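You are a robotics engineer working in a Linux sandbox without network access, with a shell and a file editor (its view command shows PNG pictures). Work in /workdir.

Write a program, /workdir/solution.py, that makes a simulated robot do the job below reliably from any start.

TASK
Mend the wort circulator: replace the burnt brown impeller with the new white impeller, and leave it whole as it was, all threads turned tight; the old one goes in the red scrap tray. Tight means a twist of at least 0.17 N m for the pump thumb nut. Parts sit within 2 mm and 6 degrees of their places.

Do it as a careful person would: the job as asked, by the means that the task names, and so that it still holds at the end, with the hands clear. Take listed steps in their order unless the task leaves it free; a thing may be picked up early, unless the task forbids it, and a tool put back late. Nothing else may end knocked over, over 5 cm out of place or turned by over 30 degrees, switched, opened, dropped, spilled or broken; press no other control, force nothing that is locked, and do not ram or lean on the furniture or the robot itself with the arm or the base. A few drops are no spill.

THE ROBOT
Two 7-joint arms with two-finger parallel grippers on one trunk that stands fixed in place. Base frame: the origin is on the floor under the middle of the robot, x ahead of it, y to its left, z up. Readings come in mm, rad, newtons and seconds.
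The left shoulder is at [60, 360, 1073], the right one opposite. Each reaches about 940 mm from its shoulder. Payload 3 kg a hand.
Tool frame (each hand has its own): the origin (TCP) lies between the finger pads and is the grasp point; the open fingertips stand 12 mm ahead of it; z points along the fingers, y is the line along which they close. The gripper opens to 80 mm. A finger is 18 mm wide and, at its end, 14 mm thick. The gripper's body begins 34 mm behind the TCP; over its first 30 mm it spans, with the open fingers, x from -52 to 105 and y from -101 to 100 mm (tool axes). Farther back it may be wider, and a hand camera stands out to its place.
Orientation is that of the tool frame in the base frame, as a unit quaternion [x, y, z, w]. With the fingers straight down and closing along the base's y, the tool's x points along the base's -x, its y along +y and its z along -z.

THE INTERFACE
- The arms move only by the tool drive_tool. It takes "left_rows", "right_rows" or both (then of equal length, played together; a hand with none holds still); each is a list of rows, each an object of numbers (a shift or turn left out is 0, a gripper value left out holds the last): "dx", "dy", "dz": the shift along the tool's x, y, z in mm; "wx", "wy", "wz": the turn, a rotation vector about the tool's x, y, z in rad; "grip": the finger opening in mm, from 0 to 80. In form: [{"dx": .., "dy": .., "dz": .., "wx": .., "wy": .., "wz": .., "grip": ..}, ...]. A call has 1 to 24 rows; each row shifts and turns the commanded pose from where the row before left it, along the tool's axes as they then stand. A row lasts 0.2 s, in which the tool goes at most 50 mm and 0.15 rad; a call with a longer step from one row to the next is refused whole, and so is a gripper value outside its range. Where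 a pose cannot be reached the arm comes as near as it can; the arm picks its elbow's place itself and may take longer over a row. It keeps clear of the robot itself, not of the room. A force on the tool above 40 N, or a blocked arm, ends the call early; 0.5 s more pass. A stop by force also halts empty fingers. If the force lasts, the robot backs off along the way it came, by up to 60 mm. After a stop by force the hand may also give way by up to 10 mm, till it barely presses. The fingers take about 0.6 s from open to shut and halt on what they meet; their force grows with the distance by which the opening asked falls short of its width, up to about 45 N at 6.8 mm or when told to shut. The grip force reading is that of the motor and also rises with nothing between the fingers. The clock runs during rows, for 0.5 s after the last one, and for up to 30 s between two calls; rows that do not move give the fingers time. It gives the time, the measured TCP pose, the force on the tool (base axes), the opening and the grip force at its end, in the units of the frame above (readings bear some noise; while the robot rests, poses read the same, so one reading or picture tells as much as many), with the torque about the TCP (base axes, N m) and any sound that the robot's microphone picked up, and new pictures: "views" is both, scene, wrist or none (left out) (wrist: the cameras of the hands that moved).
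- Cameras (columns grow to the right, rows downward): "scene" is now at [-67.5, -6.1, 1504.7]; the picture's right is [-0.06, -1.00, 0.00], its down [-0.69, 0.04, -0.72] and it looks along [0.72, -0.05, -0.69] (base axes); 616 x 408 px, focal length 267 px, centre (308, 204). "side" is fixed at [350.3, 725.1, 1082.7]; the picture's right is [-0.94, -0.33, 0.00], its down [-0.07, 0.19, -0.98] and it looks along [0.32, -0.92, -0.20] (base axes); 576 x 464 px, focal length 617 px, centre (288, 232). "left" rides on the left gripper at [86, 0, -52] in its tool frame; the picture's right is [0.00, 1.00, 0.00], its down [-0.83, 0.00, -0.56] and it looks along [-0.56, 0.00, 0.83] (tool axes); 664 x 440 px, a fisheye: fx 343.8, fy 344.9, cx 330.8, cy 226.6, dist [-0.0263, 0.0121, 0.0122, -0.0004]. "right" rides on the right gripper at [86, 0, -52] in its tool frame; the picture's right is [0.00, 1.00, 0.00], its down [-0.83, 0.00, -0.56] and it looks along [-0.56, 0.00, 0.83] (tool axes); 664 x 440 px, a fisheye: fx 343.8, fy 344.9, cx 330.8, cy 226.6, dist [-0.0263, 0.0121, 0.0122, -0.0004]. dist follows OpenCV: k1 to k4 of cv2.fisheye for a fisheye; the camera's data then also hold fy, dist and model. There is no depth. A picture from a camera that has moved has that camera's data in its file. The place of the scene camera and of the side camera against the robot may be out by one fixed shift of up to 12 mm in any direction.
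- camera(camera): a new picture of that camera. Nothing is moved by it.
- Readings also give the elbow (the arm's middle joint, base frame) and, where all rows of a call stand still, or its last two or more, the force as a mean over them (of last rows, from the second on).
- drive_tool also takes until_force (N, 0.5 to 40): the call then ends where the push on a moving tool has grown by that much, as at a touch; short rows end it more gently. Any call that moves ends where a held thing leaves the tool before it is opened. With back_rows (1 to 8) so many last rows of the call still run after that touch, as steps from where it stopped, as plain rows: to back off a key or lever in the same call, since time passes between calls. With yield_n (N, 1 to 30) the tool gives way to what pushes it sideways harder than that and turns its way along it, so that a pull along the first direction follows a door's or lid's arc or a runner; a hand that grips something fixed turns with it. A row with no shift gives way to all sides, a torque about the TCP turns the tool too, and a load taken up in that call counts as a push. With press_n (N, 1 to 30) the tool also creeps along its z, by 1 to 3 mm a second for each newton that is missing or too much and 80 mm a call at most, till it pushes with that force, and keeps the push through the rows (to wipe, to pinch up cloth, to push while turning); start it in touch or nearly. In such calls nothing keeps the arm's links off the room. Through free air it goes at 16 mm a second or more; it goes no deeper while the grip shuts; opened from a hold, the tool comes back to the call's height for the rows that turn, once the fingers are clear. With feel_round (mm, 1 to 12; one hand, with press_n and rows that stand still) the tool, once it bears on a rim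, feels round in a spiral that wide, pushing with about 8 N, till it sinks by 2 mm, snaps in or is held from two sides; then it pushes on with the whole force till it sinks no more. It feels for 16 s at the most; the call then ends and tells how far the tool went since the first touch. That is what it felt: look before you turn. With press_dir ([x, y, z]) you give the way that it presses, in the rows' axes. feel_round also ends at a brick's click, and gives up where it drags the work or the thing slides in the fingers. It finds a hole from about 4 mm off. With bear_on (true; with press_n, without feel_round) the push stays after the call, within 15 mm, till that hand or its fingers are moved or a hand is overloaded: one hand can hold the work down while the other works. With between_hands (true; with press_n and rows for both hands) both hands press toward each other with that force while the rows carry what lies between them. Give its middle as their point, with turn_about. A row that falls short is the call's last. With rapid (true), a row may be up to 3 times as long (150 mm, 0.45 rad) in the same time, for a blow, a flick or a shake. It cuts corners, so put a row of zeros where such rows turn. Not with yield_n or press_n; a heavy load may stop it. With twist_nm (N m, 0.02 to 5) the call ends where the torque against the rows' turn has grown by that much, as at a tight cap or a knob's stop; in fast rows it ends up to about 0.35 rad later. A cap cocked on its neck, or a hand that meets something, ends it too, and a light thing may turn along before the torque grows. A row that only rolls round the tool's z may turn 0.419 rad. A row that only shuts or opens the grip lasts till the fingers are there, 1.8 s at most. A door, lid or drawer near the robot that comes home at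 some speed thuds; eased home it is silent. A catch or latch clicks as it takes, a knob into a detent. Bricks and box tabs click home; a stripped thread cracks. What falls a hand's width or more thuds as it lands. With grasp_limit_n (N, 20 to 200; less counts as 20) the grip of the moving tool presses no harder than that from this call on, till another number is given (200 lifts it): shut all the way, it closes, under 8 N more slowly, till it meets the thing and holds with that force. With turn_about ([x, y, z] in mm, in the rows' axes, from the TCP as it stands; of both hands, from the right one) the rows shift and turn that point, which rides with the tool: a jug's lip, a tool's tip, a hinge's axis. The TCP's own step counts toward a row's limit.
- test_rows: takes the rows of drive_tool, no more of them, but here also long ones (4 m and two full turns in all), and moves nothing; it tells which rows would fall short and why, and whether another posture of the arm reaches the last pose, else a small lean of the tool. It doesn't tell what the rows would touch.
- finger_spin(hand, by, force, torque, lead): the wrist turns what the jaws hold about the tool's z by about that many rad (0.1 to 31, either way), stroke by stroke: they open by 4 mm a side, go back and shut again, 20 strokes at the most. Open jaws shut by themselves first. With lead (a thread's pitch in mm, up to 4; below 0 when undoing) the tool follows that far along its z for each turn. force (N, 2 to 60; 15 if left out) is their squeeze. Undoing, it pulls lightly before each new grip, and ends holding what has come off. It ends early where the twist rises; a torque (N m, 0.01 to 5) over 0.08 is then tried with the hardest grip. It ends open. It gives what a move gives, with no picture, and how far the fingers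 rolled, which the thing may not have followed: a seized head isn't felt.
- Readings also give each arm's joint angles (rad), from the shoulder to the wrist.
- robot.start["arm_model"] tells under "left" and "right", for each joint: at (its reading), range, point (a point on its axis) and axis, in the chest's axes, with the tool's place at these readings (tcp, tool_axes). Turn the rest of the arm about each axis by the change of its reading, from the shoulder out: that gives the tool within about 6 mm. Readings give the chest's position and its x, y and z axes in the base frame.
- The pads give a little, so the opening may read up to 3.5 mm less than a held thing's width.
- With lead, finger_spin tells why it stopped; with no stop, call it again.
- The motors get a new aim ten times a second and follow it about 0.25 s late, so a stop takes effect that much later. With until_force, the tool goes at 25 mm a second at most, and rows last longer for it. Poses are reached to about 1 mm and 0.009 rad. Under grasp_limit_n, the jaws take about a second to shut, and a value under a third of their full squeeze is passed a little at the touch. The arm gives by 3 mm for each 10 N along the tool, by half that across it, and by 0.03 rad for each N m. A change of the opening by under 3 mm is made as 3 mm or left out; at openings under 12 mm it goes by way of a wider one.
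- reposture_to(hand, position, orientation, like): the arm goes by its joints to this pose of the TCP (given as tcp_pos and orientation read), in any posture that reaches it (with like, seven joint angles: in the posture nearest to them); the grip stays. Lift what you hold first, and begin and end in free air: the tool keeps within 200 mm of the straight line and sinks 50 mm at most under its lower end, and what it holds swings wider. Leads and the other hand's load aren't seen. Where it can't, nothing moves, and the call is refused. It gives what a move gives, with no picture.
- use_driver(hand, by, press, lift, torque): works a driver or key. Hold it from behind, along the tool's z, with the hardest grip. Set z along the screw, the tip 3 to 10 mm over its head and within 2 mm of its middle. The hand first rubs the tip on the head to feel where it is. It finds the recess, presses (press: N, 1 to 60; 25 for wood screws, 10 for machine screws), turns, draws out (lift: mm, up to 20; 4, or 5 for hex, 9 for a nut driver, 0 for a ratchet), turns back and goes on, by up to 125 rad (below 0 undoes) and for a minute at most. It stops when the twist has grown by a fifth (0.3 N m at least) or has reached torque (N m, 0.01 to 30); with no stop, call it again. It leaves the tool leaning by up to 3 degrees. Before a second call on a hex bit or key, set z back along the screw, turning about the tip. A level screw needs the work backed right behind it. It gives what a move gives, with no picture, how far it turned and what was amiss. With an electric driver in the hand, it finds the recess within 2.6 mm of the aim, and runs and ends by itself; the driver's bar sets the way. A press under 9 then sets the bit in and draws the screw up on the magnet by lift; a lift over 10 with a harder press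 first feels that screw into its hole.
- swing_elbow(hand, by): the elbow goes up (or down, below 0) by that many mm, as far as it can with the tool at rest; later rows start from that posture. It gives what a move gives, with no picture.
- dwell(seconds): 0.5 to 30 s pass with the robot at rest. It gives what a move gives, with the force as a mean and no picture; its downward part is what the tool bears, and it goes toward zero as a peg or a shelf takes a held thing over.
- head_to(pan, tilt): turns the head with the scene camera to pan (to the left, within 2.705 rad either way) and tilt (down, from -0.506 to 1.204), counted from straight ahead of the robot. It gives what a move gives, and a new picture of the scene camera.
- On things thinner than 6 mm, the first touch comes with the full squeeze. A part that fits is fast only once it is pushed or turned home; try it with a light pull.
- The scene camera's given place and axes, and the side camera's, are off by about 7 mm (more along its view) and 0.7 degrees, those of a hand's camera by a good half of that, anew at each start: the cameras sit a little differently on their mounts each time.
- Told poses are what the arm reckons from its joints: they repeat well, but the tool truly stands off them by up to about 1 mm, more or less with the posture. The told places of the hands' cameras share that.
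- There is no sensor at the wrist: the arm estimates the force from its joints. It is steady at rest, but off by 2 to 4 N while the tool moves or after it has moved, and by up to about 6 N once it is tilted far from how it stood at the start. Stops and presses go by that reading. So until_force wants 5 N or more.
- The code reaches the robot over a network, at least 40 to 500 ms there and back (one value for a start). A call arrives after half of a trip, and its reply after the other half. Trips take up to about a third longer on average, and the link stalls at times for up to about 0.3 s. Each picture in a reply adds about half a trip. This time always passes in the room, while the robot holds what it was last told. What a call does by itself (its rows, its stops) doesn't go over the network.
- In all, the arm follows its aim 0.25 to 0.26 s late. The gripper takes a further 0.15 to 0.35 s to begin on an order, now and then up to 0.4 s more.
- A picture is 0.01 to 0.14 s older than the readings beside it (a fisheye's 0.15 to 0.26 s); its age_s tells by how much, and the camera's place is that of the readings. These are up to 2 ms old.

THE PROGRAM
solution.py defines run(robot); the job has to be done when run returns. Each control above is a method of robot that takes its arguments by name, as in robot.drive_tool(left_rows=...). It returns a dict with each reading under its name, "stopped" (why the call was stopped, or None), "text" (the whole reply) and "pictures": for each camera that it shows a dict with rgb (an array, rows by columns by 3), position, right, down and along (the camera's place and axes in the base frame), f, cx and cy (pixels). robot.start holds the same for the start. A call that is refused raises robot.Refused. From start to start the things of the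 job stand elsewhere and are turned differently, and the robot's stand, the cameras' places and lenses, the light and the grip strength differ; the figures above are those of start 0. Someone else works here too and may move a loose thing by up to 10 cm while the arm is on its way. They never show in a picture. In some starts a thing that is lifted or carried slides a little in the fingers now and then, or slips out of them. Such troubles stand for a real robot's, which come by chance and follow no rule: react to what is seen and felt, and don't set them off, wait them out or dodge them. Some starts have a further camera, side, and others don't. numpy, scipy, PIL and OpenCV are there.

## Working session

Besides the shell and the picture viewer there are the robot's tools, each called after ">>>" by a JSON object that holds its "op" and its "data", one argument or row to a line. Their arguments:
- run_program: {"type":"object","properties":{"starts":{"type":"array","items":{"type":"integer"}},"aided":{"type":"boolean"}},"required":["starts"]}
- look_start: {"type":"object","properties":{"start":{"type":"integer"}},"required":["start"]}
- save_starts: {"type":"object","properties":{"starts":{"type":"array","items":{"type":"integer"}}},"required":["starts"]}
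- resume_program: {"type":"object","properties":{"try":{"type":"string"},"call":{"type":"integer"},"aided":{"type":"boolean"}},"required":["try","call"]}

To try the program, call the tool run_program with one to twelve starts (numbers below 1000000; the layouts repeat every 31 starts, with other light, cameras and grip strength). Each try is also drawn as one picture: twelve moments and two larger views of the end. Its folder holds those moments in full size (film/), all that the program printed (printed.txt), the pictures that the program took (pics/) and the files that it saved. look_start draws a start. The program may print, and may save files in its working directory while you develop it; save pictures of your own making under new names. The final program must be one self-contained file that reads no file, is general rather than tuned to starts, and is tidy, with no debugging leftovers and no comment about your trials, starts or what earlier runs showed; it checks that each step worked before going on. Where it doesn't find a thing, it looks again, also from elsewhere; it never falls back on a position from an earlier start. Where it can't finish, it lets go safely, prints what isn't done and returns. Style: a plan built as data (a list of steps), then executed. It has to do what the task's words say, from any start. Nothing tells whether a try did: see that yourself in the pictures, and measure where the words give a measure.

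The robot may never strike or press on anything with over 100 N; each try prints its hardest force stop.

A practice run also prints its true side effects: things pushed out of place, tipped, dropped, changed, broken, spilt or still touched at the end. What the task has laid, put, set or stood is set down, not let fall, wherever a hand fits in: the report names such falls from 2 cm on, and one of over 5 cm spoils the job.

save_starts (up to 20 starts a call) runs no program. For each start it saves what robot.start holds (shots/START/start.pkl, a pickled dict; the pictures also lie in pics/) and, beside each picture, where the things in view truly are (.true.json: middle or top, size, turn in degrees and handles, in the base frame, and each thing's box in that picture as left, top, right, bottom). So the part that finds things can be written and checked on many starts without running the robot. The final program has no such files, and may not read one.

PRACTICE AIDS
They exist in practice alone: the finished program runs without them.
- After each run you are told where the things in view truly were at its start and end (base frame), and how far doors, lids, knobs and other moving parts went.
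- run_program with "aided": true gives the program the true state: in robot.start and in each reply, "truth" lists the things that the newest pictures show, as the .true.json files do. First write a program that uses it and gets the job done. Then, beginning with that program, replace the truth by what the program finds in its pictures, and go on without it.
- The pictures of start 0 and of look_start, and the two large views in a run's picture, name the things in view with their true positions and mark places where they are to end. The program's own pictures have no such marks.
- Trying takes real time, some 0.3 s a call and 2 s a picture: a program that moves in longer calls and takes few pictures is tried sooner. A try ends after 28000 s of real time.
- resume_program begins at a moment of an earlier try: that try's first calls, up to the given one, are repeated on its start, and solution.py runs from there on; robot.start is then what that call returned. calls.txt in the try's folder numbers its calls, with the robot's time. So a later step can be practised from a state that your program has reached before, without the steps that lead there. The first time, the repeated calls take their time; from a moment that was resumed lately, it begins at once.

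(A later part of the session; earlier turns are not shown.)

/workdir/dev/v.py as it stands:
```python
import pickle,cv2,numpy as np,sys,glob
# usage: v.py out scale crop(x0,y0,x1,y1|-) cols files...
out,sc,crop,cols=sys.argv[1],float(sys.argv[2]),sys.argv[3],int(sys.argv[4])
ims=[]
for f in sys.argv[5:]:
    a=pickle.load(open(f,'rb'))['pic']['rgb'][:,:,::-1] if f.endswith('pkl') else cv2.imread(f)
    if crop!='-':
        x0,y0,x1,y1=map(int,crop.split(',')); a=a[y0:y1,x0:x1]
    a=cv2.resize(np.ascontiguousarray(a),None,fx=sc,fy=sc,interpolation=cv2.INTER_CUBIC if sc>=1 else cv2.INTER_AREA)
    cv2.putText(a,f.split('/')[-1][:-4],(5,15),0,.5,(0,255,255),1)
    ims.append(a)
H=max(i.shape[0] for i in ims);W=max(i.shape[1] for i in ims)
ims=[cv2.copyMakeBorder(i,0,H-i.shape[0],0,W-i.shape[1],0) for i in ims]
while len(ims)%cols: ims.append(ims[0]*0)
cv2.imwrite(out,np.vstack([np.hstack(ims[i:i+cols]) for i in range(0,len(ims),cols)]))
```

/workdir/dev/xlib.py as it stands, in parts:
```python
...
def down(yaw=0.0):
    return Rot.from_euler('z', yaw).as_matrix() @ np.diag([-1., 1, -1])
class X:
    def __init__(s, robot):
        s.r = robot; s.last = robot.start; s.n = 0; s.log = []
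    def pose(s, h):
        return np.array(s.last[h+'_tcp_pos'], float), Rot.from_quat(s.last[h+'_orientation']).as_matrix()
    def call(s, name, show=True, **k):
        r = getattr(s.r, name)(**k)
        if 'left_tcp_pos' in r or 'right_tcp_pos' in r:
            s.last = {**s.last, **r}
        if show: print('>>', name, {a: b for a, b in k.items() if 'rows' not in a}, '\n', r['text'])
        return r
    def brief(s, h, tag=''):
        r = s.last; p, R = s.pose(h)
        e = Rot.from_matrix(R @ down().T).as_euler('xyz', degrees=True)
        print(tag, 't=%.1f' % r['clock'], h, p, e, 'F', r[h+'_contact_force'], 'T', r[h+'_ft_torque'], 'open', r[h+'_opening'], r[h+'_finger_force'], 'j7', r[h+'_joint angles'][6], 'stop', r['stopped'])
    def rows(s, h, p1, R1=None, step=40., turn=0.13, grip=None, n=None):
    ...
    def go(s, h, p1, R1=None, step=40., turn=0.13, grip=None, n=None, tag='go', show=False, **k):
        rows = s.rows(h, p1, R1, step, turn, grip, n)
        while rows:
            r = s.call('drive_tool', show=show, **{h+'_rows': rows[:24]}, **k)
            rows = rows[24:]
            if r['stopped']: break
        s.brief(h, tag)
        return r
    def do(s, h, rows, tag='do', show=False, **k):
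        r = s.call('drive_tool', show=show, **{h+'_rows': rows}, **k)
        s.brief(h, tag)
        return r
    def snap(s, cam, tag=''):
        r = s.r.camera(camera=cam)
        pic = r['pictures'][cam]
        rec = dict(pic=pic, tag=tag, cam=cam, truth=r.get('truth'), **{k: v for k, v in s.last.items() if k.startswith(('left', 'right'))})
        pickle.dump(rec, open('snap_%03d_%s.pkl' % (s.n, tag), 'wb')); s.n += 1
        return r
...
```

>>> {"op": "run_program", "data": {
  "starts": [0],
  "aided": true
}}

```text
start 0: the program ran to its end; ended at 72 s after 52 calls; force stops 0; side effects: none; picture: runs/004_start0/film.png
truly, at the start (base frame, mm): white impeller middle [676.0, -152.0, 773.0], turned 129.0 degrees; steel pump head middle [681.0, 0.0, 837.0], turned -90.0 degrees; pump thumb nut middle [695.0, 52.0, 825.0], turned -90.0 degrees; pump thumb nut middle [695.0, -52.0, 825.0], turned -90.0 degrees; red scrap tray top [658.0, 152.0, 749.0], turned -3.0 degrees; red scrap tray middle [658.0, 152.0, 760.0], turned -3.0 degrees
truly, at the end (base frame, mm): white impeller middle [676.0, -152.0, 773.0], turned 129.0 degrees; steel pump head middle [680.0, 0.0, 837.0], turned -91.0 degrees; pump thumb nut middle [695.0, 52.0, 825.0], turned -90.0 degrees; pump thumb nut middle [695.0, -52.0, 825.0], turned -89.0 degrees; red scrap tray top [658.0, 152.0, 749.0], turned -3.0 degrees; leaflet middle [893.0, -235.0, 878.0], turned -93.0 degrees; red scrap tray middle [658.0, 152.0, 760.0], turned -3.0 degrees; cleaning powder tub middle [980.0, 145.0, 782.0], turned -90.0 degrees; washer carton middle [905.0, 215.0, 756.0], turned -82.0 degrees; seal pot middle [990.0, 230.0, 767.0], turned -90.0 degrees; clamp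 carton middle [890.0, 300.0, 760.0], turned -96.0 degrees
0 t=35.2 right [695.2 -52.3 880.6] [-0.    0.16 89.84] F [-1.7, -2.1, -1.2] T [0.35, -0.28, 0.09] open 35.5 0.1 j7 -0.997 stop None
dz-10 t=36.0 right [695.1 -52.4 890.4] [-0.    0.16 89.84] F [-2.2, -1.0, 0.0] T [0.28, -0.43, -0.05] open 35.5 0.0 j7 -0.998 stop None
dz+10s t=38.2 right [695.2 -52.2 881.1] [-0.    0.16 89.84] F [-0.5, -2.3, -1.0] T [0.32, -0.15, 0.12] open 35.5 0.1 j7 -0.997 stop None
dz-10s t=40.4 right [695.3 -52.3 890.6] [-0.    0.16 89.84] F [-1.3, -1.9, -2.0] T [0.3, -0.26, -0.16] open 35.5 0.0 j7 -0.998 stop None
dz+10s t=42.6 right [695.2 -52.4 880.6] [-0.    0.16 89.84] F [-0.6, -0.4, -0.8] T [0.04, -0.05, 0.15] open 35.5 0.0 j7 -0.997 stop None
dz-10s t=44.8 right [695.  -52.3 890.6] [-0.    0.16 89.84] F [-0.8, -1.6, -2.4] T [0.18, -0.2, -0.09] open 35.5 0.1 j7 -0.998 stop None
dz+10s t=47.0 right [695.2 -51.6 880.4] [-0.    0.16 89.84] F [-1.0, -2.5, -1.3] T [0.47, -0.34, 0.11] open 35.5 0.0 j7 -0.995 stop None
dz-10s t=49.2 right [695.3 -52.  891.2] [-0.    0.16 89.84] F [-0.8, -0.9, -0.7] T [0.13, -0.2, -0.09] open 35.5 0.1 j7 -0.998 stop None
go t=50.2 right [695.  -51.7 849.9] [ 0.16 -0.32 90.32] F [-1.7, -0.1, -1.2] T [0.01, -0.28, 0.14] open 35.5 0.1 j7 -1.002 stop None
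go t=51.5 right [694.5 -51.9 832.5] [-0.32  0.16 89.84] F [-1.2, -2.8, -1.0] T [0.39, -0.16, 0.02] open 35.5 0.1 j7 -0.983 stop None
>> finger_spin {'hand': 'right', 'by': -3.0, 'force': 30, 'lead': -1.0, 'torque': 1.0} 
 clock: 71.7
left_tcp_pos: [400.1, 420.3, 1129.9]
left_orientation: [0.0, 1.0, 0.0, 0.0]
left_contact_force: [0.0, -0.7, 1.5]
left_mean force: [0.01, -0.76, 1.53]
left_ft_torque: [0.13, -0.01, -0.02]
left_opening: 80.0
left_finger_force: 0.1
left_joint angles: [-0.023, -0.684, -0.126, 2.546, -0.084, 1.276, -0.098]
left_elbow: [-75.8, 366.9, 1370.1]
right_tcp_pos: [719.7, -63.0, 832.5]
right_orientation: [0.988, 0.152, 0.001, 0.004]
right_contact_force: [-0.3, 0.2, -0.2]
right_mean force: [-0.29, 0.22, -0.21]
right_ft_torque: [-0.01, 0.03, 0.16]
right_opening: 0.0
right_finger_force: 34.6
right_joint angles: [0.007, 0.93, 0.557, 1.417, -0.557, 0.955, -2.738]
right_elbow: [355.1, -314.0, 1206.0]
chest position: [0.0, 0.1, 1073.1]
chest axes: [[1.0, 0.0, 0.0], [0.0, 1.0, 0.0], [0.0, 0.0, 1.0]]
head pan, tilt: [-0.063, 0.766]
fingers rolled: -1.1
strokes: 2
stopped: the grip shut on nothing
 t=71.7 right [719.7 -63.  832.5] [   0.47    0.04 -162.51] F [-0.3, 0.2, -0.2] T [-0.01, 0.03, 0.16] open 0.0 34.6 j7 -2.738 stop the grip shut on nothing
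```

```bash
cd /workdir; head -55 $(ls -d runs/*/ | tail -1)printed.txt | cut -c1-100
```

```text
go t=1.6 left [ 400.   420.6 1129.6] [-0.23 -0.11 -0.11] F [0.4, -1.5, 0.7] T [0.23, 0.0, -0.05] ope
go t=4.8 right [695.2 -51.8 890.7] [-0.    0.16 89.84] F [-2.2, -0.7, -0.7] T [0.19, -0.3, -0.02] op
zero t=5.6 right [695.2 -52.  890.5] [-0.    0.16 89.84] F [-0.9, -1.0, 0.0] T [0.17, -0.16, 0.06] o
zero t=6.4 right [695.2 -52.  890.5] [-0.    0.16 89.84] F [-0.9, -1.0, -0.1] T [0.18, -0.16, 0.07] 
zero t=7.2 right [695.2 -52.  890.5] [-0.    0.16 89.84] F [-0.9, -1.1, -0.1] T [0.18, -0.17, 0.06] 
dx+.3 t=8.0 right [695.2 -52.  890.5] [-0.    0.16 89.84] F [-1.0, -1.0, -0.1] T [0.17, -0.18, 0.06]
dx+.3 t=8.8 right [695.2 -52.  890.5] [-0.    0.16 89.84] F [-0.9, -1.0, -0.1] T [0.17, -0.17, 0.07]
dx+.3 t=9.6 right [695.1 -53.2 890.4] [-0.    0.16 89.84] F [-0.8, -0.9, -0.2] T [0.24, -0.08, 0.11]
dx+.3 t=10.4 right [695.1 -53.1 890.5] [-0.    0.16 89.84] F [-0.8, -1.0, -0.3] T [0.23, -0.08, 0.11
dx+.3 t=11.2 right [695.  -53.1 890.4] [-0.    0.16 89.84] F [-0.9, -1.0, -0.2] T [0.24, -0.08, 0.11
dx+.3 t=12.0 right [695.1 -53.1 890.4] [-0.    0.16 89.84] F [-0.8, -1.0, -0.2] T [0.24, -0.08, 0.11
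dx+.3 t=12.8 right [695.  -54.2 890.6] [-0.    0.16 89.84] F [-1.3, -1.2, -2.5] T [0.21, -0.18, 0.08
dx+.3 t=13.6 right [695.  -54.1 890.7] [-0.    0.16 89.84] F [-1.2, -1.2, -2.5] T [0.2, -0.17, 0.08]
dx-.3 t=14.4 right [695.  -54.1 890.6] [-0.    0.16 89.84] F [-1.2, -1.2, -2.5] T [0.21, -0.18, 0.08
dx-.3 t=15.2 right [695.  -54.1 890.6] [-0.    0.16 89.84] F [-1.3, -1.2, -2.4] T [0.2, -0.17, 0.08]
dx-.3 t=16.0 right [694.9 -53.  890.6] [-0.    0.16 89.84] F [-2.3, -2.5, -2.5] T [0.38, -0.35, 0.01
dx-.3 t=16.8 right [695.  -53.1 890.5] [-0.    0.16 89.84] F [-2.3, -2.5, -2.5] T [0.39, -0.35, 0.01
dx-.3 t=17.6 right [695.  -53.1 890.6] [-0.    0.16 89.84] F [-2.2, -2.5, -2.6] T [0.39, -0.34, 0.01
dx-.3 t=18.4 right [695.  -52.  890.4] [-0.    0.16 89.84] F [-2.9, -1.2, -2.2] T [0.28, -0.45, 0.1]
dx-.3 t=19.2 right [695.  -52.1 890.3] [-0.    0.16 89.84] F [-2.9, -1.3, -2.2] T [0.29, -0.45, 0.1]
dx-.3 t=20.0 right [695.  -52.1 890.4] [-0.    0.16 89.84] F [-2.8, -1.3, -2.3] T [0.29, -0.44, 0.11
dy+.5 t=20.8 right [695.  -52.1 890.3] [-0.    0.16 89.84] F [-2.8, -1.3, -2.3] T [0.29, -0.44, 0.1]
dy+.5 t=21.6 right [694.1 -52.1 890.5] [-0.    0.16 89.84] F [-2.5, -0.5, -2.7] T [0.3, -0.45, 0.03]
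dy+.5 t=22.4 right [694.1 -52.1 890.6] [-0.    0.16 89.84] F [-2.5, -0.5, -2.7] T [0.3, -0.44, 0.03]
dy+.5 t=23.2 right [693.  -52.1 890.5] [-0.    0.16 89.84] F [-1.5, -1.7, -1.9] T [0.44, -0.32, 0.09
dy+.5 t=24.0 right [693.1 -52.1 890.7] [-0.    0.16 89.84] F [-1.5, -1.6, -1.9] T [0.43, -0.32, 0.09
dy+.5 t=24.8 right [691.8 -51.9 890.4] [-0.    0.16 89.84] F [-1.1, -1.0, -1.4] T [0.25, -0.21, 0.07
dy-.5 t=25.6 right [691.9 -51.9 890.5] [-0.    0.16 89.84] F [-1.2, -1.0, -1.4] T [0.25, -0.22, 0.07
dy-.5 t=26.4 right [693.1 -52.2 890.5] [-0.    0.16 89.84] F [-1.5, -0.4, -2.0] T [0.09, -0.25, 0.07
dy-.5 t=27.2 right [693.1 -52.2 890.5] [-0.    0.16 89.84] F [-1.5, -0.5, -2.0] T [0.09, -0.25, 0.06
dy-.5 t=28.0 right [694.3 -52.2 890.5] [-0.    0.16 89.84] F [-1.7, -1.0, -1.1] T [0.1, -0.21, -0.04
dy-.5 t=28.8 right [694.3 -52.1 890.5] [-0.    0.16 89.84] F [-1.8, -0.9, -1.1] T [0.1, -0.21, -0.03
dy-.5 t=29.6 right [695.  -52.2 890.6] [-0.    0.16 89.84] F [-1.0, -0.4, -2.8] T [0.05, -0.19, 0.0]
dz+10 t=30.4 right [695.1 -51.9 880.7] [-0.    0.16 89.84] F [-0.6, -1.1, -1.2] T [0.23, -0.1, 0.06]
dz-10 t=31.2 right [695.4 -52.3 890.3] [-0.    0.16 89.84] F [-0.4, -1.8, -1.0] T [0.25, -0.16, -0.0
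dz+10 t=32.0 right [695.2 -51.9 880.8] [-0.08  0.08 89.84] F [0.7, -2.3, -0.9] T [0.31, -0.04, 0.22]
dz-10 t=32.8 right [694.9 -52.5 890.8] [-0.    0.16 89.84] F [-2.6, -1.2, -2.9] T [0.19, -0.22, -0.0
dz+10 t=33.6 right [695.1 -51.9 880.4] [-0.    0.16 89.84] F [-1.0, -2.2, -0.5] T [0.32, -0.27, 0.16
dz-10 t=34.4 right [694.9 -52.4 890.7] [-0.    0.16 89.84] F [0.5, -1.4, -2.6] T [0.25, -0.03, -0.11
dz+10 t=35.2 right [695.2 -52.3 880.6] [-0.    0.16 89.84] F [-1.7, -2.1, -1.2] T [0.35, -0.28, 0.09
dz-10 t=36.0 right [695.1 -52.4 890.4] [-0.    0.16 89.84] F [-2.2, -1.0, 0.0] T [0.28, -0.43, -0.05
dz+10s t=38.2 right [695.2 -52.2 881.1] [-0.    0.16 89.84] F [-0.5, -2.3, -1.0] T [0.32, -0.15, 0.1
dz-10s t=40.4 right [695.3 -52.3 890.6] [-0.    0.16 89.84] F [-1.3, -1.9, -2.0] T [0.3, -0.26, -0.1
dz+10s t=42.6 right [695.2 -52.4 880.6] [-0.    0.16 89.84] F [-0.6, -0.4, -0.8] T [0.04, -0.05, 0.1
dz-10s t=44.8 right [695.  -52.3 890.6] [-0.    0.16 89.84] F [-0.8, -1.6, -2.4] T [0.18, -0.2, -0.0
dz+10s t=47.0 right [695.2 -51.6 880.4] [-0.    0.16 89.84] F [-1.0, -2.5, -1.3] T [0.47, -0.34, 0.1
dz-10s t=49.2 right [695.3 -52.  891.2] [-0.    0.16 89.84] F [-0.8, -0.9, -0.7] T [0.13, -0.2, -0.0
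go t=50.2 right [695.  -51.7 849.9] [ 0.16 -0.32 90.32] F [-1.7, -0.1, -1.2] T [0.01, -0.28, 0.14] o
go t=51.5 right [694.5 -51.9 832.5] [-0.32  0.16 89.84] F [-1.2, -2.8, -1.0] T [0.39, -0.16, 0.02] o
>> finger_spin {'hand': 'right', 'by': -3.0, 'force': 30, 'lead': -1.0, 'torque': 1.0} 
 clock: 71.7
left_tcp_pos: [400.1, 420.3, 1129.9]
left_orientation: [0.0, 1.0, 0.0, 0.0]
left_contact_force: [0.0, -0.7, 1.5]
left_mean force: [0.01, -0.76, 1.53]
```

View /workdir/runs/004_start0/film.png

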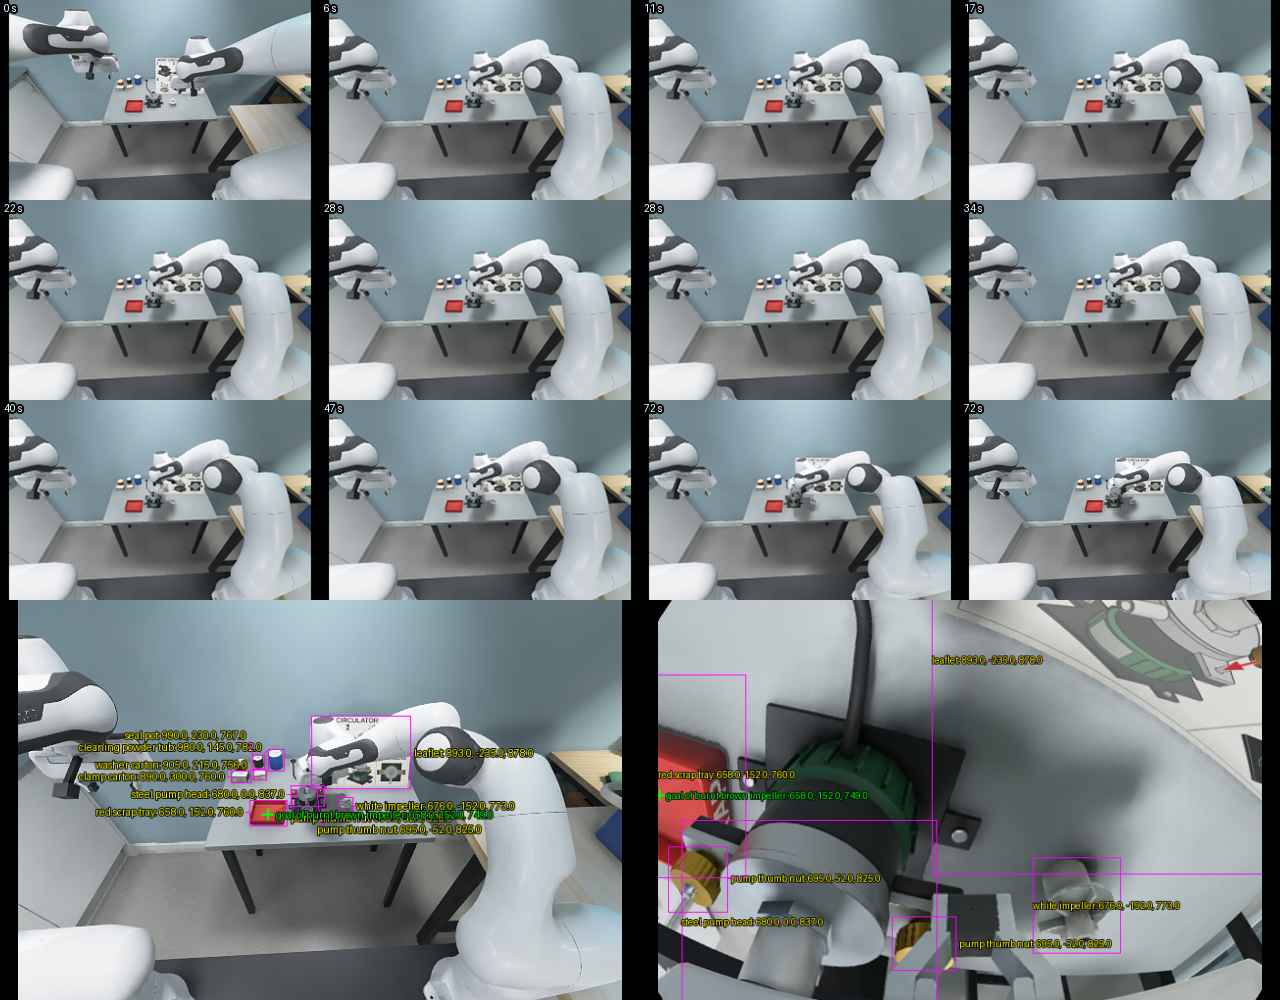

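```bash
cd /workdir; cat > dev/cam.py <<'E'
import numpy as np, cv2, pickle
from scipy.spatial.transform import Rotation as Rot
np.set_printoptions(precision=2, suppress=True, linewidth=160)
def proj(pic, P):
    P=np.atleast_2d(P).astype(float)
    A=np.array([pic['right'],pic['down'],pic['along']])
    q=(P-pic['position'])@A.T
    if 'dist' in pic:
        r=np.hypot(q[:,0],q[:,1])+1e-9; t=np.arctan2(r,q[:,2]); k=pic['dist']
        td=t*(1+k[0]*t**2+k[1]*t**4+k[2]*t**6+k[3]*t**8)
        return np.c_[pic['f']*td*q[:,0]/r+pic['cx'],pic['fy']*td*q[:,1]/r+pic['cy']]
    return np.c_[pic['f']*q[:,0]/q[:,2]+pic['cx'],pic['f']*q[:,1]/q[:,2]+pic['cy']]
def circ(c,r,z,n=90):
    a=np.linspace(0,2*np.pi,n,endpoint=False)
    return np.c_[c[0]+r*np.cos(a),c[1]+r*np.sin(a),np.full(n,z)]
def load(f): return pickle.load(open(f,'rb'))
def overlay(pic, curves, box, sc):
    x0,y0,x1,y1=box
    a=cv2.resize(np.ascontiguousarray(pic['rgb'][y0:y1,x0:x1,::-1]),None,fx=sc,fy=sc,interpolation=cv2.INTER_CUBIC)
    for C in curves:
        for u,v in (proj(pic,C)-[x0,y0]+0.5)*sc-0.5:
            cv2.circle(a,(int(round(u)),int(round(v))),1,(0,0,255),-1)
    return a
E
cat > dev/t.py <<'E'
from cam import *
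import glob
fs=sorted(glob.glob('../runs/003_start0/snap*'))
c=(695,0)
cv=[circ(c,14,863),circ(c,10,863),circ(c,36,829),circ((695,52),12,833,40),circ((695,-52),12,833,40)]
a=overlay(load(fs[1])['pic'],cv,(190,70,490,320),3)
b=overlay(load(fs[3])['pic'],cv,(190,70,490,320),3)
cv2.imwrite('a.png',np.hstack([a,b]))
E
cd dev; python3 t.py
```

```text
(no output)
```

View /workdir/dev/a.png

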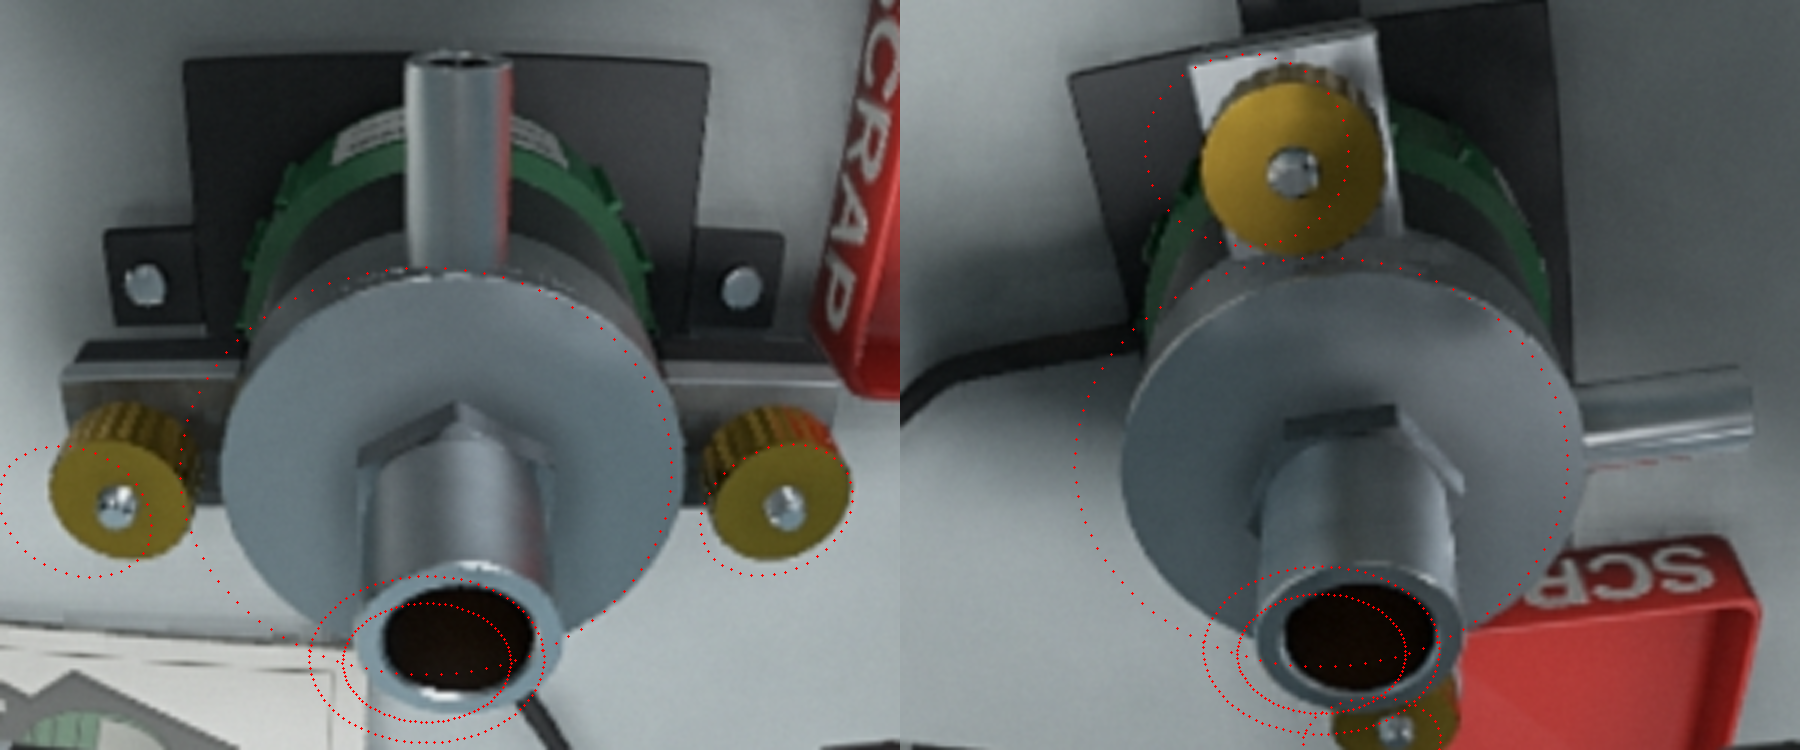

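```bash
cd /workdir; python3 - <<'E'
s=open('dev/xlib.py').read()
s=s.replace("s.last = robot.start; s.n = 0; s.log = []","s.last = robot.start; s.n = 0; s.cmd = {h: s.pose(h) for h in ('left','right')}")
s=s.replace("""        if show: print""","""        for h in ('left','right'):
            if k.get(h+'_rows'):
                p, R = s.cmd[h]
                for w in k[h+'_rows']:
                    p = p + R @ [w.get('d'+a,0) for a in 'xyz']; R = R @ Rot.from_rotvec([w.get('w'+a,0) for a in 'xyz']).as_matrix()
                s.cmd[h] = (p, R)
                if r['stopped'] or 'press_n' in k or 'yield_n' in k: s.cmd[h] = s.pose(h)
            elif k.get('hand') == h: s.cmd[h] = s.pose(h)
        if show: print""")
s=s.replace("""        p, R = s.pose(h)
        R1 =""","""        p, R = s.cmd[h]
        R1 =""")
s=s.replace("""'j7', r[h+'_joint angles'][6], 'stop', r['stopped'])""","""r['stopped'] or '', *[l for l in r['text'].split('\\n') if 'sound' in l or 'hear' in l])""")
s+='''    def tr(s, name, near=None):
        ts = [t for t in s.last['truth'] if name in t['name'] and 'centre' in t]
        if near is not None: ts = sorted(ts, key=lambda t: np.linalg.norm(np.array(t['centre'][:2])-near[:2]))[:1]
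        for t in ts: print('     truth', t['name'], t['centre'], t['yaw'], t['tilt'], t['foot_top_z'])
        return ts
'''
open('dev/xlib.py','w').write(s)
E
cat > dev/e3.py <<'E'
import time
def run(robot):
    x = X(robot); h = 'right'
    c = np.array([695., 0, 0]); n = c+[0,-52,0]
    x.go('left', [400, 420, 1130], down())
    x.go(h, n+[0,0,890], down(np.pi/2-0.4), grip=32)
    x.snap(h)
    x.go(h, n+[0,0,850])
    x.go(h, n+[0,0,833], until_force=8)
    for i in range(3):
        x.do(h,[{'grip':0},{},{}],'shut')
        for k in range(4): x.do(h,[{'wz':-0.2},{},{}],'turn'); x.tr('nut',n)
        x.do(h,[{'grip':32},{'wz':0.4},{'wz':0.4}],'back')
    for i in range(12):
        x.do(h,[{'grip':0},{'wz':-0.4},{'wz':-0.4},{},{'grip':32},{'wz':0.4},{'wz':0.4},{}]*3,'3 strokes'); x.tr('nut',n)
    x.snap(h)
E
cat dev/xlib.py dev/e3.py > solution.py
```

```text
(no output)
```

>>> {"op": "run_program", "data": {
  "starts": [0],
  "aided": true
}}

```text
start 0: the program ran to its end; ended at 131 s after 36 calls; force stops 0; side effects: none; picture: runs/005_start0/film.png
truly, at the start (base frame, mm): white impeller middle [676.0, -152.0, 773.0], turned 129.0 degrees; steel pump head middle [681.0, 0.0, 837.0], turned -90.0 degrees; pump thumb nut middle [695.0, 52.0, 825.0], turned -90.0 degrees; pump thumb nut middle [695.0, -52.0, 825.0], turned -90.0 degrees; red scrap tray top [658.0, 152.0, 749.0], turned -3.0 degrees; red scrap tray middle [658.0, 152.0, 760.0], turned -3.0 degrees
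truly, at the end (base frame, mm): white impeller middle [676.0, -152.0, 773.0], turned 129.0 degrees; steel pump head middle [681.0, 0.0, 837.0], turned -90.0 degrees; pump thumb nut middle [695.0, 52.0, 825.0], turned -90.0 degrees; pump thumb nut middle [695.0, -52.0, 830.0], turned -104.0 degrees; red scrap tray top [658.0, 152.0, 749.0], turned -3.0 degrees; red scrap tray middle [658.0, 152.0, 760.0], turned -3.0 degrees; leaflet middle [893.0, -235.0, 878.0], turned -93.0 degrees; washer carton middle [905.0, 215.0, 756.0], turned -82.0 degrees; cleaning powder tub middle [980.0, 145.0, 782.0], turned -90.0 degrees; clamp carton middle [890.0, 300.0, 760.0], turned -96.0 degrees; seal pot middle [990.0, 230.0, 767.0], turned -90.0 degrees
n 22.8 44.9 
     truth pump thumb nut [695.0, -52.0, 825.0] 40.0 0 [817.0, 833.0]
back t=30.6 right [695.8 -52.5 833.5] [ 0.06  0.1  66.43] F [-1.3, -0.9, -1.6] T [0.1, -0.26, 0.08] open 32.8 0.1 
3 strokes t=38.8 right [695.  -52.3 833.1] [ 0.1  -0.06 66.84] F [-0.6, -1.2, 0.1] T [0.31, -0.21, 0.17] open 32.0 0.0 
     truth pump thumb nut [695.0, -52.0, 826.0] 178.0 0 [818.0, 834.0]
3 strokes t=47.0 right [695.3 -51.7 832.9] [ 0.19 -0.13 67.16] F [0.2, -1.3, -1.5] T [0.15, -0.13, 0.02] open 31.8 0.1 
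     truth pump thumb nut [695.0, -52.0, 826.0] -46.0 0 [818.0, 834.0]
3 strokes t=55.3 right [695.2 -51.9 833.1] [-0.06 -0.1  67.  ] F [-2.2, -1.5, -0.6] T [0.36, -0.26, -0.03] open 31.8 0.2 
     truth pump thumb nut [695.0, -52.0, 826.0] 94.0 0 [818.0, 834.0]
3 strokes t=63.9 right [695.6 -51.9 833. ] [ 0.13 -0.22 67.16] F [0.3, -0.9, -2.2] T [0.11, -0.08, -0.05] open 32.0 0.0 
     truth pump thumb nut [695.0, -52.0, 827.0] -127.0 0 [819.0, 835.0]
3 strokes t=72.3 right [695.5 -51.9 833.1] [ 0.1  -0.06 67.  ] F [-0.5, -2.9, -2.6] T [0.43, -0.23, 0.1] open 32.8 0.0 
     truth pump thumb nut [695.0, -52.0, 827.0] 10.0 0 [819.0, 835.0]
3 strokes t=80.7 right [695.2 -52.  832.9] [ 0.13 -0.22 67.  ] F [-0.4, -2.4, -1.6] T [0.34, -0.16, 0.12] open 32.0 0.0 
     truth pump thumb nut [695.0, -52.0, 828.0] 148.0 0 [820.0, 836.0]
3 strokes t=88.7 right [695.6 -51.9 832.9] [-0.03  0.16 67.  ] F [0.0, -3.6, -2.0] T [0.54, -0.08, 0.16] open 32.0 0.1 
     truth pump thumb nut [695.0, -52.0, 828.0] -74.0 0 [820.0, 836.0]
3 strokes t=96.9 right [695.  -52.  833.2] [-0.06 -0.1  67.  ] F [-1.2, -1.8, -1.3] T [0.19, -0.2, -0.01] open 32.8 0.1 
     truth pump thumb nut [695.0, -52.0, 828.0] 66.0 0 [820.0, 836.0]
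3 strokes t=105.3 right [694.8 -51.9 833. ] [-0.06 -0.1  66.74] F [0.9, -1.6, -1.3] T [0.23, -0.08, 0.13] open 32.0 0.0 
     truth pump thumb nut [695.0, -52.0, 829.0] -156.0 0 [821.0, 837.0]
3 strokes t=113.9 right [695.4 -52.  832.7] [-0.06 -0.1  67.  ] F [0.4, -1.8, -1.0] T [0.37, 0.0, -0.04] open 32.5 0.1 
     truth pump thumb nut [695.0, -52.0, 829.0] -18.0 0 [821.0, 837.0]
3 strokes t=122.5 right [695.4 -51.8 833.1] [ 0.06  0.1  67.  ] F [-1.2, -2.0, -1.8] T [0.28, -0.33, 0.06] open 32.0 0.1 
     truth pump thumb nut [695.0, -52.0, 830.0] 119.0 0 [822.0, 838.0]
3 strokes t=130.6 right [695.4 -52.1 833.4] [ 0.03 -0.16 67.  ] F [-2.0, -0.9, -1.0] T [0.19, -0.26, 0.03] open 31.8 0.0 
     truth pump thumb nut [695.0, -52.0, 830.0] -104.0 0 [822.0, 838.0]
```

```bash
cd /workdir; head -42 $(ls -d runs/*/ | tail -1)printed.txt | cut -c1-140
```

```text
go t=1.6 left [ 400.   420.6 1129.6] [-0.23 -0.11 -0.11] F [0.4, -1.5, 0.7] T [0.23, 0.0, -0.05] open 80.0 0.1 
go t=4.2 right [695.5 -52.2 890.4] [ 0.16  0.03 67.16] F [0.0, -2.7, -1.2] T [0.4, -0.13, 0.05] open 31.5 0.1 
go t=5.3 right [695.3 -51.9 850.1] [-0.1   0.06 66.9 ] F [-0.7, -2.7, -1.9] T [0.31, -0.11, 0.02] open 31.5 0.1 
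go t=6.6 right [695.4 -52.1 832.9] [-0.1   0.06 66.9 ] F [0.3, -3.0, -1.3] T [0.52, -0.02, 0.13] open 31.5 0.1 
shut t=8.2 right [694.9 -51.8 833. ] [-0.03  0.16 67.  ] F [-3.9, -2.0, -0.6] T [0.45, -0.28, 0.36] open 23.0 45.2 
turn t=9.4 right [694.8 -51.9 833.1] [-0.02  0.16 78.72] F [-0.3, -0.8, -0.5] T [0.29, -0.23, 0.2] open 22.8 44.8 
     truth pump thumb nut [695.0, -52.0, 825.0] -84.0 0 [817.0, 833.0]
turn t=10.6 right [694.7 -51.9 833.2] [-0.    0.16 89.92] F [-1.0, -3.8, -1.1] T [0.45, -0.2, 0.2] open 22.8 44.9 
     truth pump thumb nut [695.0, -52.0, 825.0] -73.0 0 [817.0, 833.0]
turn t=11.8 right [694.6 -51.9 833.2] [  0.1    0.23 101.45] F [-2.8, -2.7, 1.1] T [0.48, -0.12, 0.14] open 22.8 44.8 
     truth pump thumb nut [695.0, -52.0, 825.0] -61.0 0 [817.0, 833.0]
turn t=13.0 right [694.6 -51.9 833.3] [  0.19   0.13 113.26] F [-4.7, -2.4, -1.6] T [0.35, -0.39, 0.14] open 22.8 45.0 
     truth pump thumb nut [695.0, -52.0, 825.0] -50.0 0 [817.0, 833.0]
back t=14.6 right [695.  -52.  833.6] [-0.09 -0.35 66.33] F [-2.6, -1.7, -2.8] T [0.27, -0.36, 0.15] open 32.8 0.0 
shut t=16.2 right [694.9 -51.7 833.6] [-0.09 -0.35 67.16] F [-2.4, -2.4, -1.8] T [0.32, -0.27, 0.19] open 23.0 45.4 
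turn t=17.4 right [694.7 -51.5 833.6] [-0.13 -0.34 78.56] F [-1.7, 1.5, -0.7] T [0.32, -0.31, 0.22] open 23.0 45.2 
     truth pump thumb nut [695.0, -52.0, 825.0] -39.0 0 [817.0, 833.0]
turn t=18.6 right [694.6 -51.5 833.7] [-0.08 -0.24 90.16] F [-3.1, 1.9, 1.7] T [0.28, -0.01, -0.03] open 23.0 44.7 
     truth pump thumb nut [695.0, -52.0, 825.0] -27.0 0 [817.0, 833.0]
turn t=19.8 right [694.5 -51.5 833.7] [ -0.07   0.09 101.45] F [-4.2, -0.8, 1.1] T [0.4, -0.22, 0.06] open 23.0 45.0 
     truth pump thumb nut [695.0, -52.0, 825.0] -16.0 0 [817.0, 833.0]
turn t=21.0 right [694.3 -51.5 833.8] [ -0.06   0.1  112.84] F [-2.2, 0.1, 2.3] T [0.35, -0.12, 0.02] open 23.0 44.8 
     truth pump thumb nut [695.0, -52.0, 825.0] -4.0 0 [817.0, 833.0]
back t=23.1 right [695.4 -52.3 833.2] [ 0.1  -0.06 66.9 ] F [-0.3, -2.5, -0.7] T [0.32, -0.14, 0.11] open 32.0 0.0 
shut t=24.4 right [694.8 -51.6 833.3] [ 0.1  -0.06 67.16] F [-2.4, -1.6, 0.5] T [0.29, -0.23, 0.09] open 22.8 44.8 
turn t=25.6 right [694.7 -51.6 833.3] [ 0.09 -0.07 78.39] F [-1.0, 0.3, -1.3] T [0.12, -0.19, -0.09] open 22.8 45.3 
     truth pump thumb nut [695.0, -52.0, 825.0] 6.0 0 [817.0, 833.0]
turn t=26.9 right [694.6 -51.5 833.4] [ 0.08 -0.24 89.84] F [-1.3, -1.6, -0.1] T [0.22, -0.1, 0.05] open 22.8 45.4 
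     truth pump thumb nut [695.0, -52.0, 825.0] 18.0 0 [817.0, 833.0]
turn t=28.1 right [694.5 -51.5 833.5] [  0.22  -0.27 101.44] F [-4.4, -0.7, -0.3] T [0.09, -0.21, -0.06] open 22.8 45.4 
     truth pump thumb nut [695.0, -52.0, 825.0] 29.0 0 [817.0, 833.0]
turn t=29.2 right [694.4 -51.6 833.5] [  0.16  -0.03 113.  ] F [-4.0, -2.4, -0.2] T [0.34, -0.2, 0.2] open 22.8 44.9 
     truth pump thumb nut [695.0, -52.0, 825.0] 40.0 0 [817.0, 833.0]
back t=30.6 right [695.8 -52.5 833.5] [ 0.06  0.1  66.43] F [-1.3, -0.9, -1.6] T [0.1, -0.26, 0.08] open 32.8 0.1 
3 strokes t=38.8 right [695.  -52.3 833.1] [ 0.1  -0.06 66.84] F [-0.6, -1.2, 0.1] T [0.31, -0.21, 0.17] open 32.0 0.0 
     truth pump thumb nut [695.0, -52.0, 826.0] 178.0 0 [818.0, 834.0]
3 strokes t=47.0 right [695.3 -51.7 832.9] [ 0.19 -0.13 67.16] F [0.2, -1.3, -1.5] T [0.15, -0.13, 0.02] open 31.8 0.1 
     truth pump thumb nut [695.0, -52.0, 826.0] -46.0 0 [818.0, 834.0]
3 strokes t=55.3 right [695.2 -51.9 833.1] [-0.06 -0.1  67.  ] F [-2.2, -1.5, -0.6] T [0.36, -0.26, -0.03] open 31.8 0.2 
     truth pump thumb nut [695.0, -52.0, 826.0] 94.0 0 [818.0, 834.0]
3 strokes t=63.9 right [695.6 -51.9 833. ] [ 0.13 -0.22 67.16] F [0.3, -0.9, -2.2] T [0.11, -0.08, -0.05] open 32.0 0.0 
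     truth pump thumb nut [695.0, -52.0, 827.0] -127.0 0 [819.0, 835.0]
```

```bash
cd /workdir; ls runs; tail -3 runs/005_start0/calls.txt
cat > dev/e4.py <<'E'
def run(robot):
    x = X(robot); h = 'right'
    c = np.array([695., 0, 0]); n = c+[0,-52,0]
    x.snap(h)
    x.go(h, n+[0,0,838], down(np.pi/2-0.4))
    z = 838
    for i in range(30):
        x.do(h,([{'grip':0},{'wz':-0.4},{'wz':-0.4},{},{'grip':32},{'wz':0.4},{'wz':0.4},{}]*3)[:23]+[{'dz':-0.38}],'3 strokes'); z+=0.38
        x.tr('nut',n)
        if i%3==2:
            x.do(h,[{'grip':0},{},{}],'shut')
            x.do(h,[{'dz':-3},{},{},{}],'pull'); t=x.tr('nut',n)
            if x.last['right_contact_force'][2]>-4.5:
                x.snap(h); x.do(h,[{'dz':-2}]*10,'pull', until_force=8); x.tr('nut',n); x.snap(h); break
            x.do(h,[{'dz':3},{'grip':32}],'unpull')
E
cat dev/xlib.py dev/e4.py > solution.py
```

```text
003_start0
004_start0
005_start0
34 122.5 s drive_tool
35 130.6 s drive_tool
36 130.7 s camera
```

>>> {"op": "resume_program", "data": {
  "try": "005_start0",
  "call": 35,
  "aided": true
}}

```text
start 0: the program ran to its end; ended at 161 s after 10 calls; force stops 0; side effects: wp nut1 is still touched; picture: runs/006_start0/film.png
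truly, at the start (base frame, mm): white impeller middle [676.0, -152.0, 773.0], turned 129.0 degrees; steel pump head middle [681.0, 0.0, 837.0], turned -90.0 degrees; pump thumb nut middle [695.0, 52.0, 825.0], turned -90.0 degrees; pump thumb nut middle [695.0, -52.0, 825.0], turned -90.0 degrees; red scrap tray top [658.0, 152.0, 749.0], turned -3.0 degrees; red scrap tray middle [658.0, 152.0, 760.0], turned -3.0 degrees
truly, at the end (base frame, mm): white impeller middle [676.0, -152.0, 773.0], turned 129.0 degrees; steel pump head middle [681.0, 0.0, 837.0], turned -90.0 degrees; pump thumb nut middle [695.0, 52.0, 825.0], turned -90.0 degrees; pump thumb nut middle [695.0, -52.0, 854.0], turned -49.0 degrees; red scrap tray top [658.0, 152.0, 749.0], turned -3.0 degrees; red scrap tray middle [658.0, 152.0, 760.0], turned -3.0 degrees; leaflet middle [893.0, -235.0, 878.0], turned -93.0 degrees; cleaning powder tub middle [980.0, 145.0, 782.0], turned -90.0 degrees; washer carton middle [905.0, 215.0, 756.0], turned -82.0 degrees; clamp carton middle [890.0, 300.0, 760.0], turned -96.0 degrees; seal pot middle [990.0, 230.0, 767.0], turned -90.0 degrees
go t=131.6 right [694.8 -52.1 837.4] [-0.06  0.32 67.25] F [-0.4, -1.4, -3.0] T [0.18, -0.18, -0.01] open 31.8 0.0 
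3 strokes t=139.8 right [694.6 -51.6 838.3] [ 0.1  -0.06 67.  ] F [0.1, -0.1, -2.2] T [0.17, -0.08, -0.03] open 32.8 0.1 
     truth pump thumb nut [695.0, -52.0, 830.0] 36.0 0 [822.0, 838.0]
3 strokes t=147.2 right [694.7 -51.7 838.2] [ 0.22  0.13 66.9 ] F [-0.2, -1.2, -1.4] T [0.22, -0.12, 0.04] open 32.0 0.0 
     truth pump thumb nut [695.0, -52.0, 831.0] 174.0 0 [823.0, 839.0]
3 strokes t=155.2 right [694.6 -51.8 838.6] [ 0.03  0.25 66.9 ] F [-1.7, -1.9, -2.9] T [0.42, -0.4, -0.06] open 32.8 0.1 
     truth pump thumb nut [695.0, -52.0, 831.0] -49.0 0 [823.0, 839.0]
shut t=156.6 right [694.7 -51.9 838.5] [ 0.03  0.25 66.9 ] F [-1.7, -1.9, -2.9] T [0.42, -0.4, -0.06] open 23.0 45.1 
pull t=158.0 right [694.8 -51.6 841.4] [ 0.03  0.25 66.9 ] F [-0.7, -1.3, -1.7] T [0.31, -0.21, 0.06] open 23.0 45.0 
     truth pump thumb nut [695.0, -52.0, 834.0] -49.0 0 [826.0, 842.0]
pull t=160.7 right [694.7 -51.2 862.1] [ 0.03  0.25 66.9 ] F [-0.6, -1.5, -0.6] T [0.28, -0.13, -0.13] open 23.0 45.0 
     truth pump thumb nut [695.0, -52.0, 855.0] -49.0 0 [847.0, 863.0]
```

```bash
cd /workdir; ls runs; grep -v '^3 str' $(ls -d runs/*/ | tail -1)printed.txt | cut -c1-140 | head -30
```

```text
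003_start0
004_start0
005_start0
006_start0
go t=131.6 right [694.8 -52.1 837.4] [-0.06  0.32 67.25] F [-0.4, -1.4, -3.0] T [0.18, -0.18, -0.01] open 31.8 0.0 
     truth pump thumb nut [695.0, -52.0, 830.0] 36.0 0 [822.0, 838.0]
     truth pump thumb nut [695.0, -52.0, 831.0] 174.0 0 [823.0, 839.0]
     truth pump thumb nut [695.0, -52.0, 831.0] -49.0 0 [823.0, 839.0]
shut t=156.6 right [694.7 -51.9 838.5] [ 0.03  0.25 66.9 ] F [-1.7, -1.9, -2.9] T [0.42, -0.4, -0.06] open 23.0 45.1 
pull t=158.0 right [694.8 -51.6 841.4] [ 0.03  0.25 66.9 ] F [-0.7, -1.3, -1.7] T [0.31, -0.21, 0.06] open 23.0 45.0 
     truth pump thumb nut [695.0, -52.0, 834.0] -49.0 0 [826.0, 842.0]
pull t=160.7 right [694.7 -51.2 862.1] [ 0.03  0.25 66.9 ] F [-0.6, -1.5, -0.6] T [0.28, -0.13, -0.13] open 23.0 45.0 
     truth pump thumb nut [695.0, -52.0, 855.0] -49.0 0 [847.0, 863.0]
```

```bash
cd /workdir
cat > dev/e5.py <<'E'
def run(robot):
    x = X(robot); h = 'right'
    c = np.array([695., 0, 0]); n = c+[0,-52,0]
    x.go(h, n+[0,0,880]); x.snap(h,'stud')
    x.go(h, [590,-60,880], down(0)); x.go(h,[590,-60,775]); x.snap(h,'nuthold')
    x.go(h,[590,-60,755], until_force=6, step=2); x.tr('nut')
    x.do(h,[{'grip':34},{}]); x.go(h,[590,-60,790]); x.snap(h,'nuttab'); x.go(h,[590,-60,890]); x.snap(h,'nuttab')
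    n = c+[0,52,0]
    x.go(h, n+[0,0,890], down(-np.pi/2-0.45), grip=32); x.snap(h,'n2')
    x.go(h, n+[0,0,850]); x.go(h, n+[0,0,833], until_force=8)
    for i in range(15):
        x.do(h,([{'grip':0},{'wz':-0.3},{'wz':-0.3},{'wz':-0.3},{'grip':32},{'wz':0.3},{'wz':0.3},{'wz':0.3,'dz':-0.143}]*3),'3 strokes')
        x.tr('nut',n)
    x.do(h,[{'grip':0},{},{}],'shut')
    x.do(h,[{'dz':-2}]*10,'pull', until_force=8); x.tr('nut',n)
    x.go(h, n+[0,0,880])
    x.go(h, [590,20,880], down(0)); x.go(h,[590,20,775])
    x.go(h,[590,20,755], until_force=6, step=2); x.tr('nut')
    x.do(h,[{'grip':44},{}]); x.go(h,[590,20,900])
    for yaw in (-1,1,0):
        x.go(h, c+[0,0,900], down(yaw)); x.snap(h,'nonuts')
    x.go(h, c+[0,0,853], until_force=8); x.do(h,[{'grip':0},{},{}],'shut'); x.snap(h,'headheld')
    for i in range(3):
        x.do(h,[{'dz':-2}]*5+[{}]*2,'lift', until_force=20); x.tr('head'); x.snap(h,'headheld')
    x.go(h, c+[0,0,920]); x.snap(h,'headheld'); x.snap('side','headheld')
    x.go(h, [590,-270,920]); x.go(h,[590,-270,805]); x.snap(h,'headheld')
    x.go(h,[590,-270,775], until_force=7, step=2); x.tr('head')
    x.do(h,[{'grip':44},{}]); x.go(h,[590,-270,835]); x.snap(h,'headtab'); x.go(h,[590,-270,900])
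    for yaw in (-1.2,1.2,0):
        x.go(h, c+[0,0,870], down(yaw)); x.snap(h,'old'); x.tr('')
    x.snap('side','old')
E
cat dev/xlib.py dev/e5.py > solution.py; cat runs/006_start0/calls.txt | tail -3
```

```text
43 158.1 s camera
44 160.7 s drive_tool
45 160.8 s camera
```

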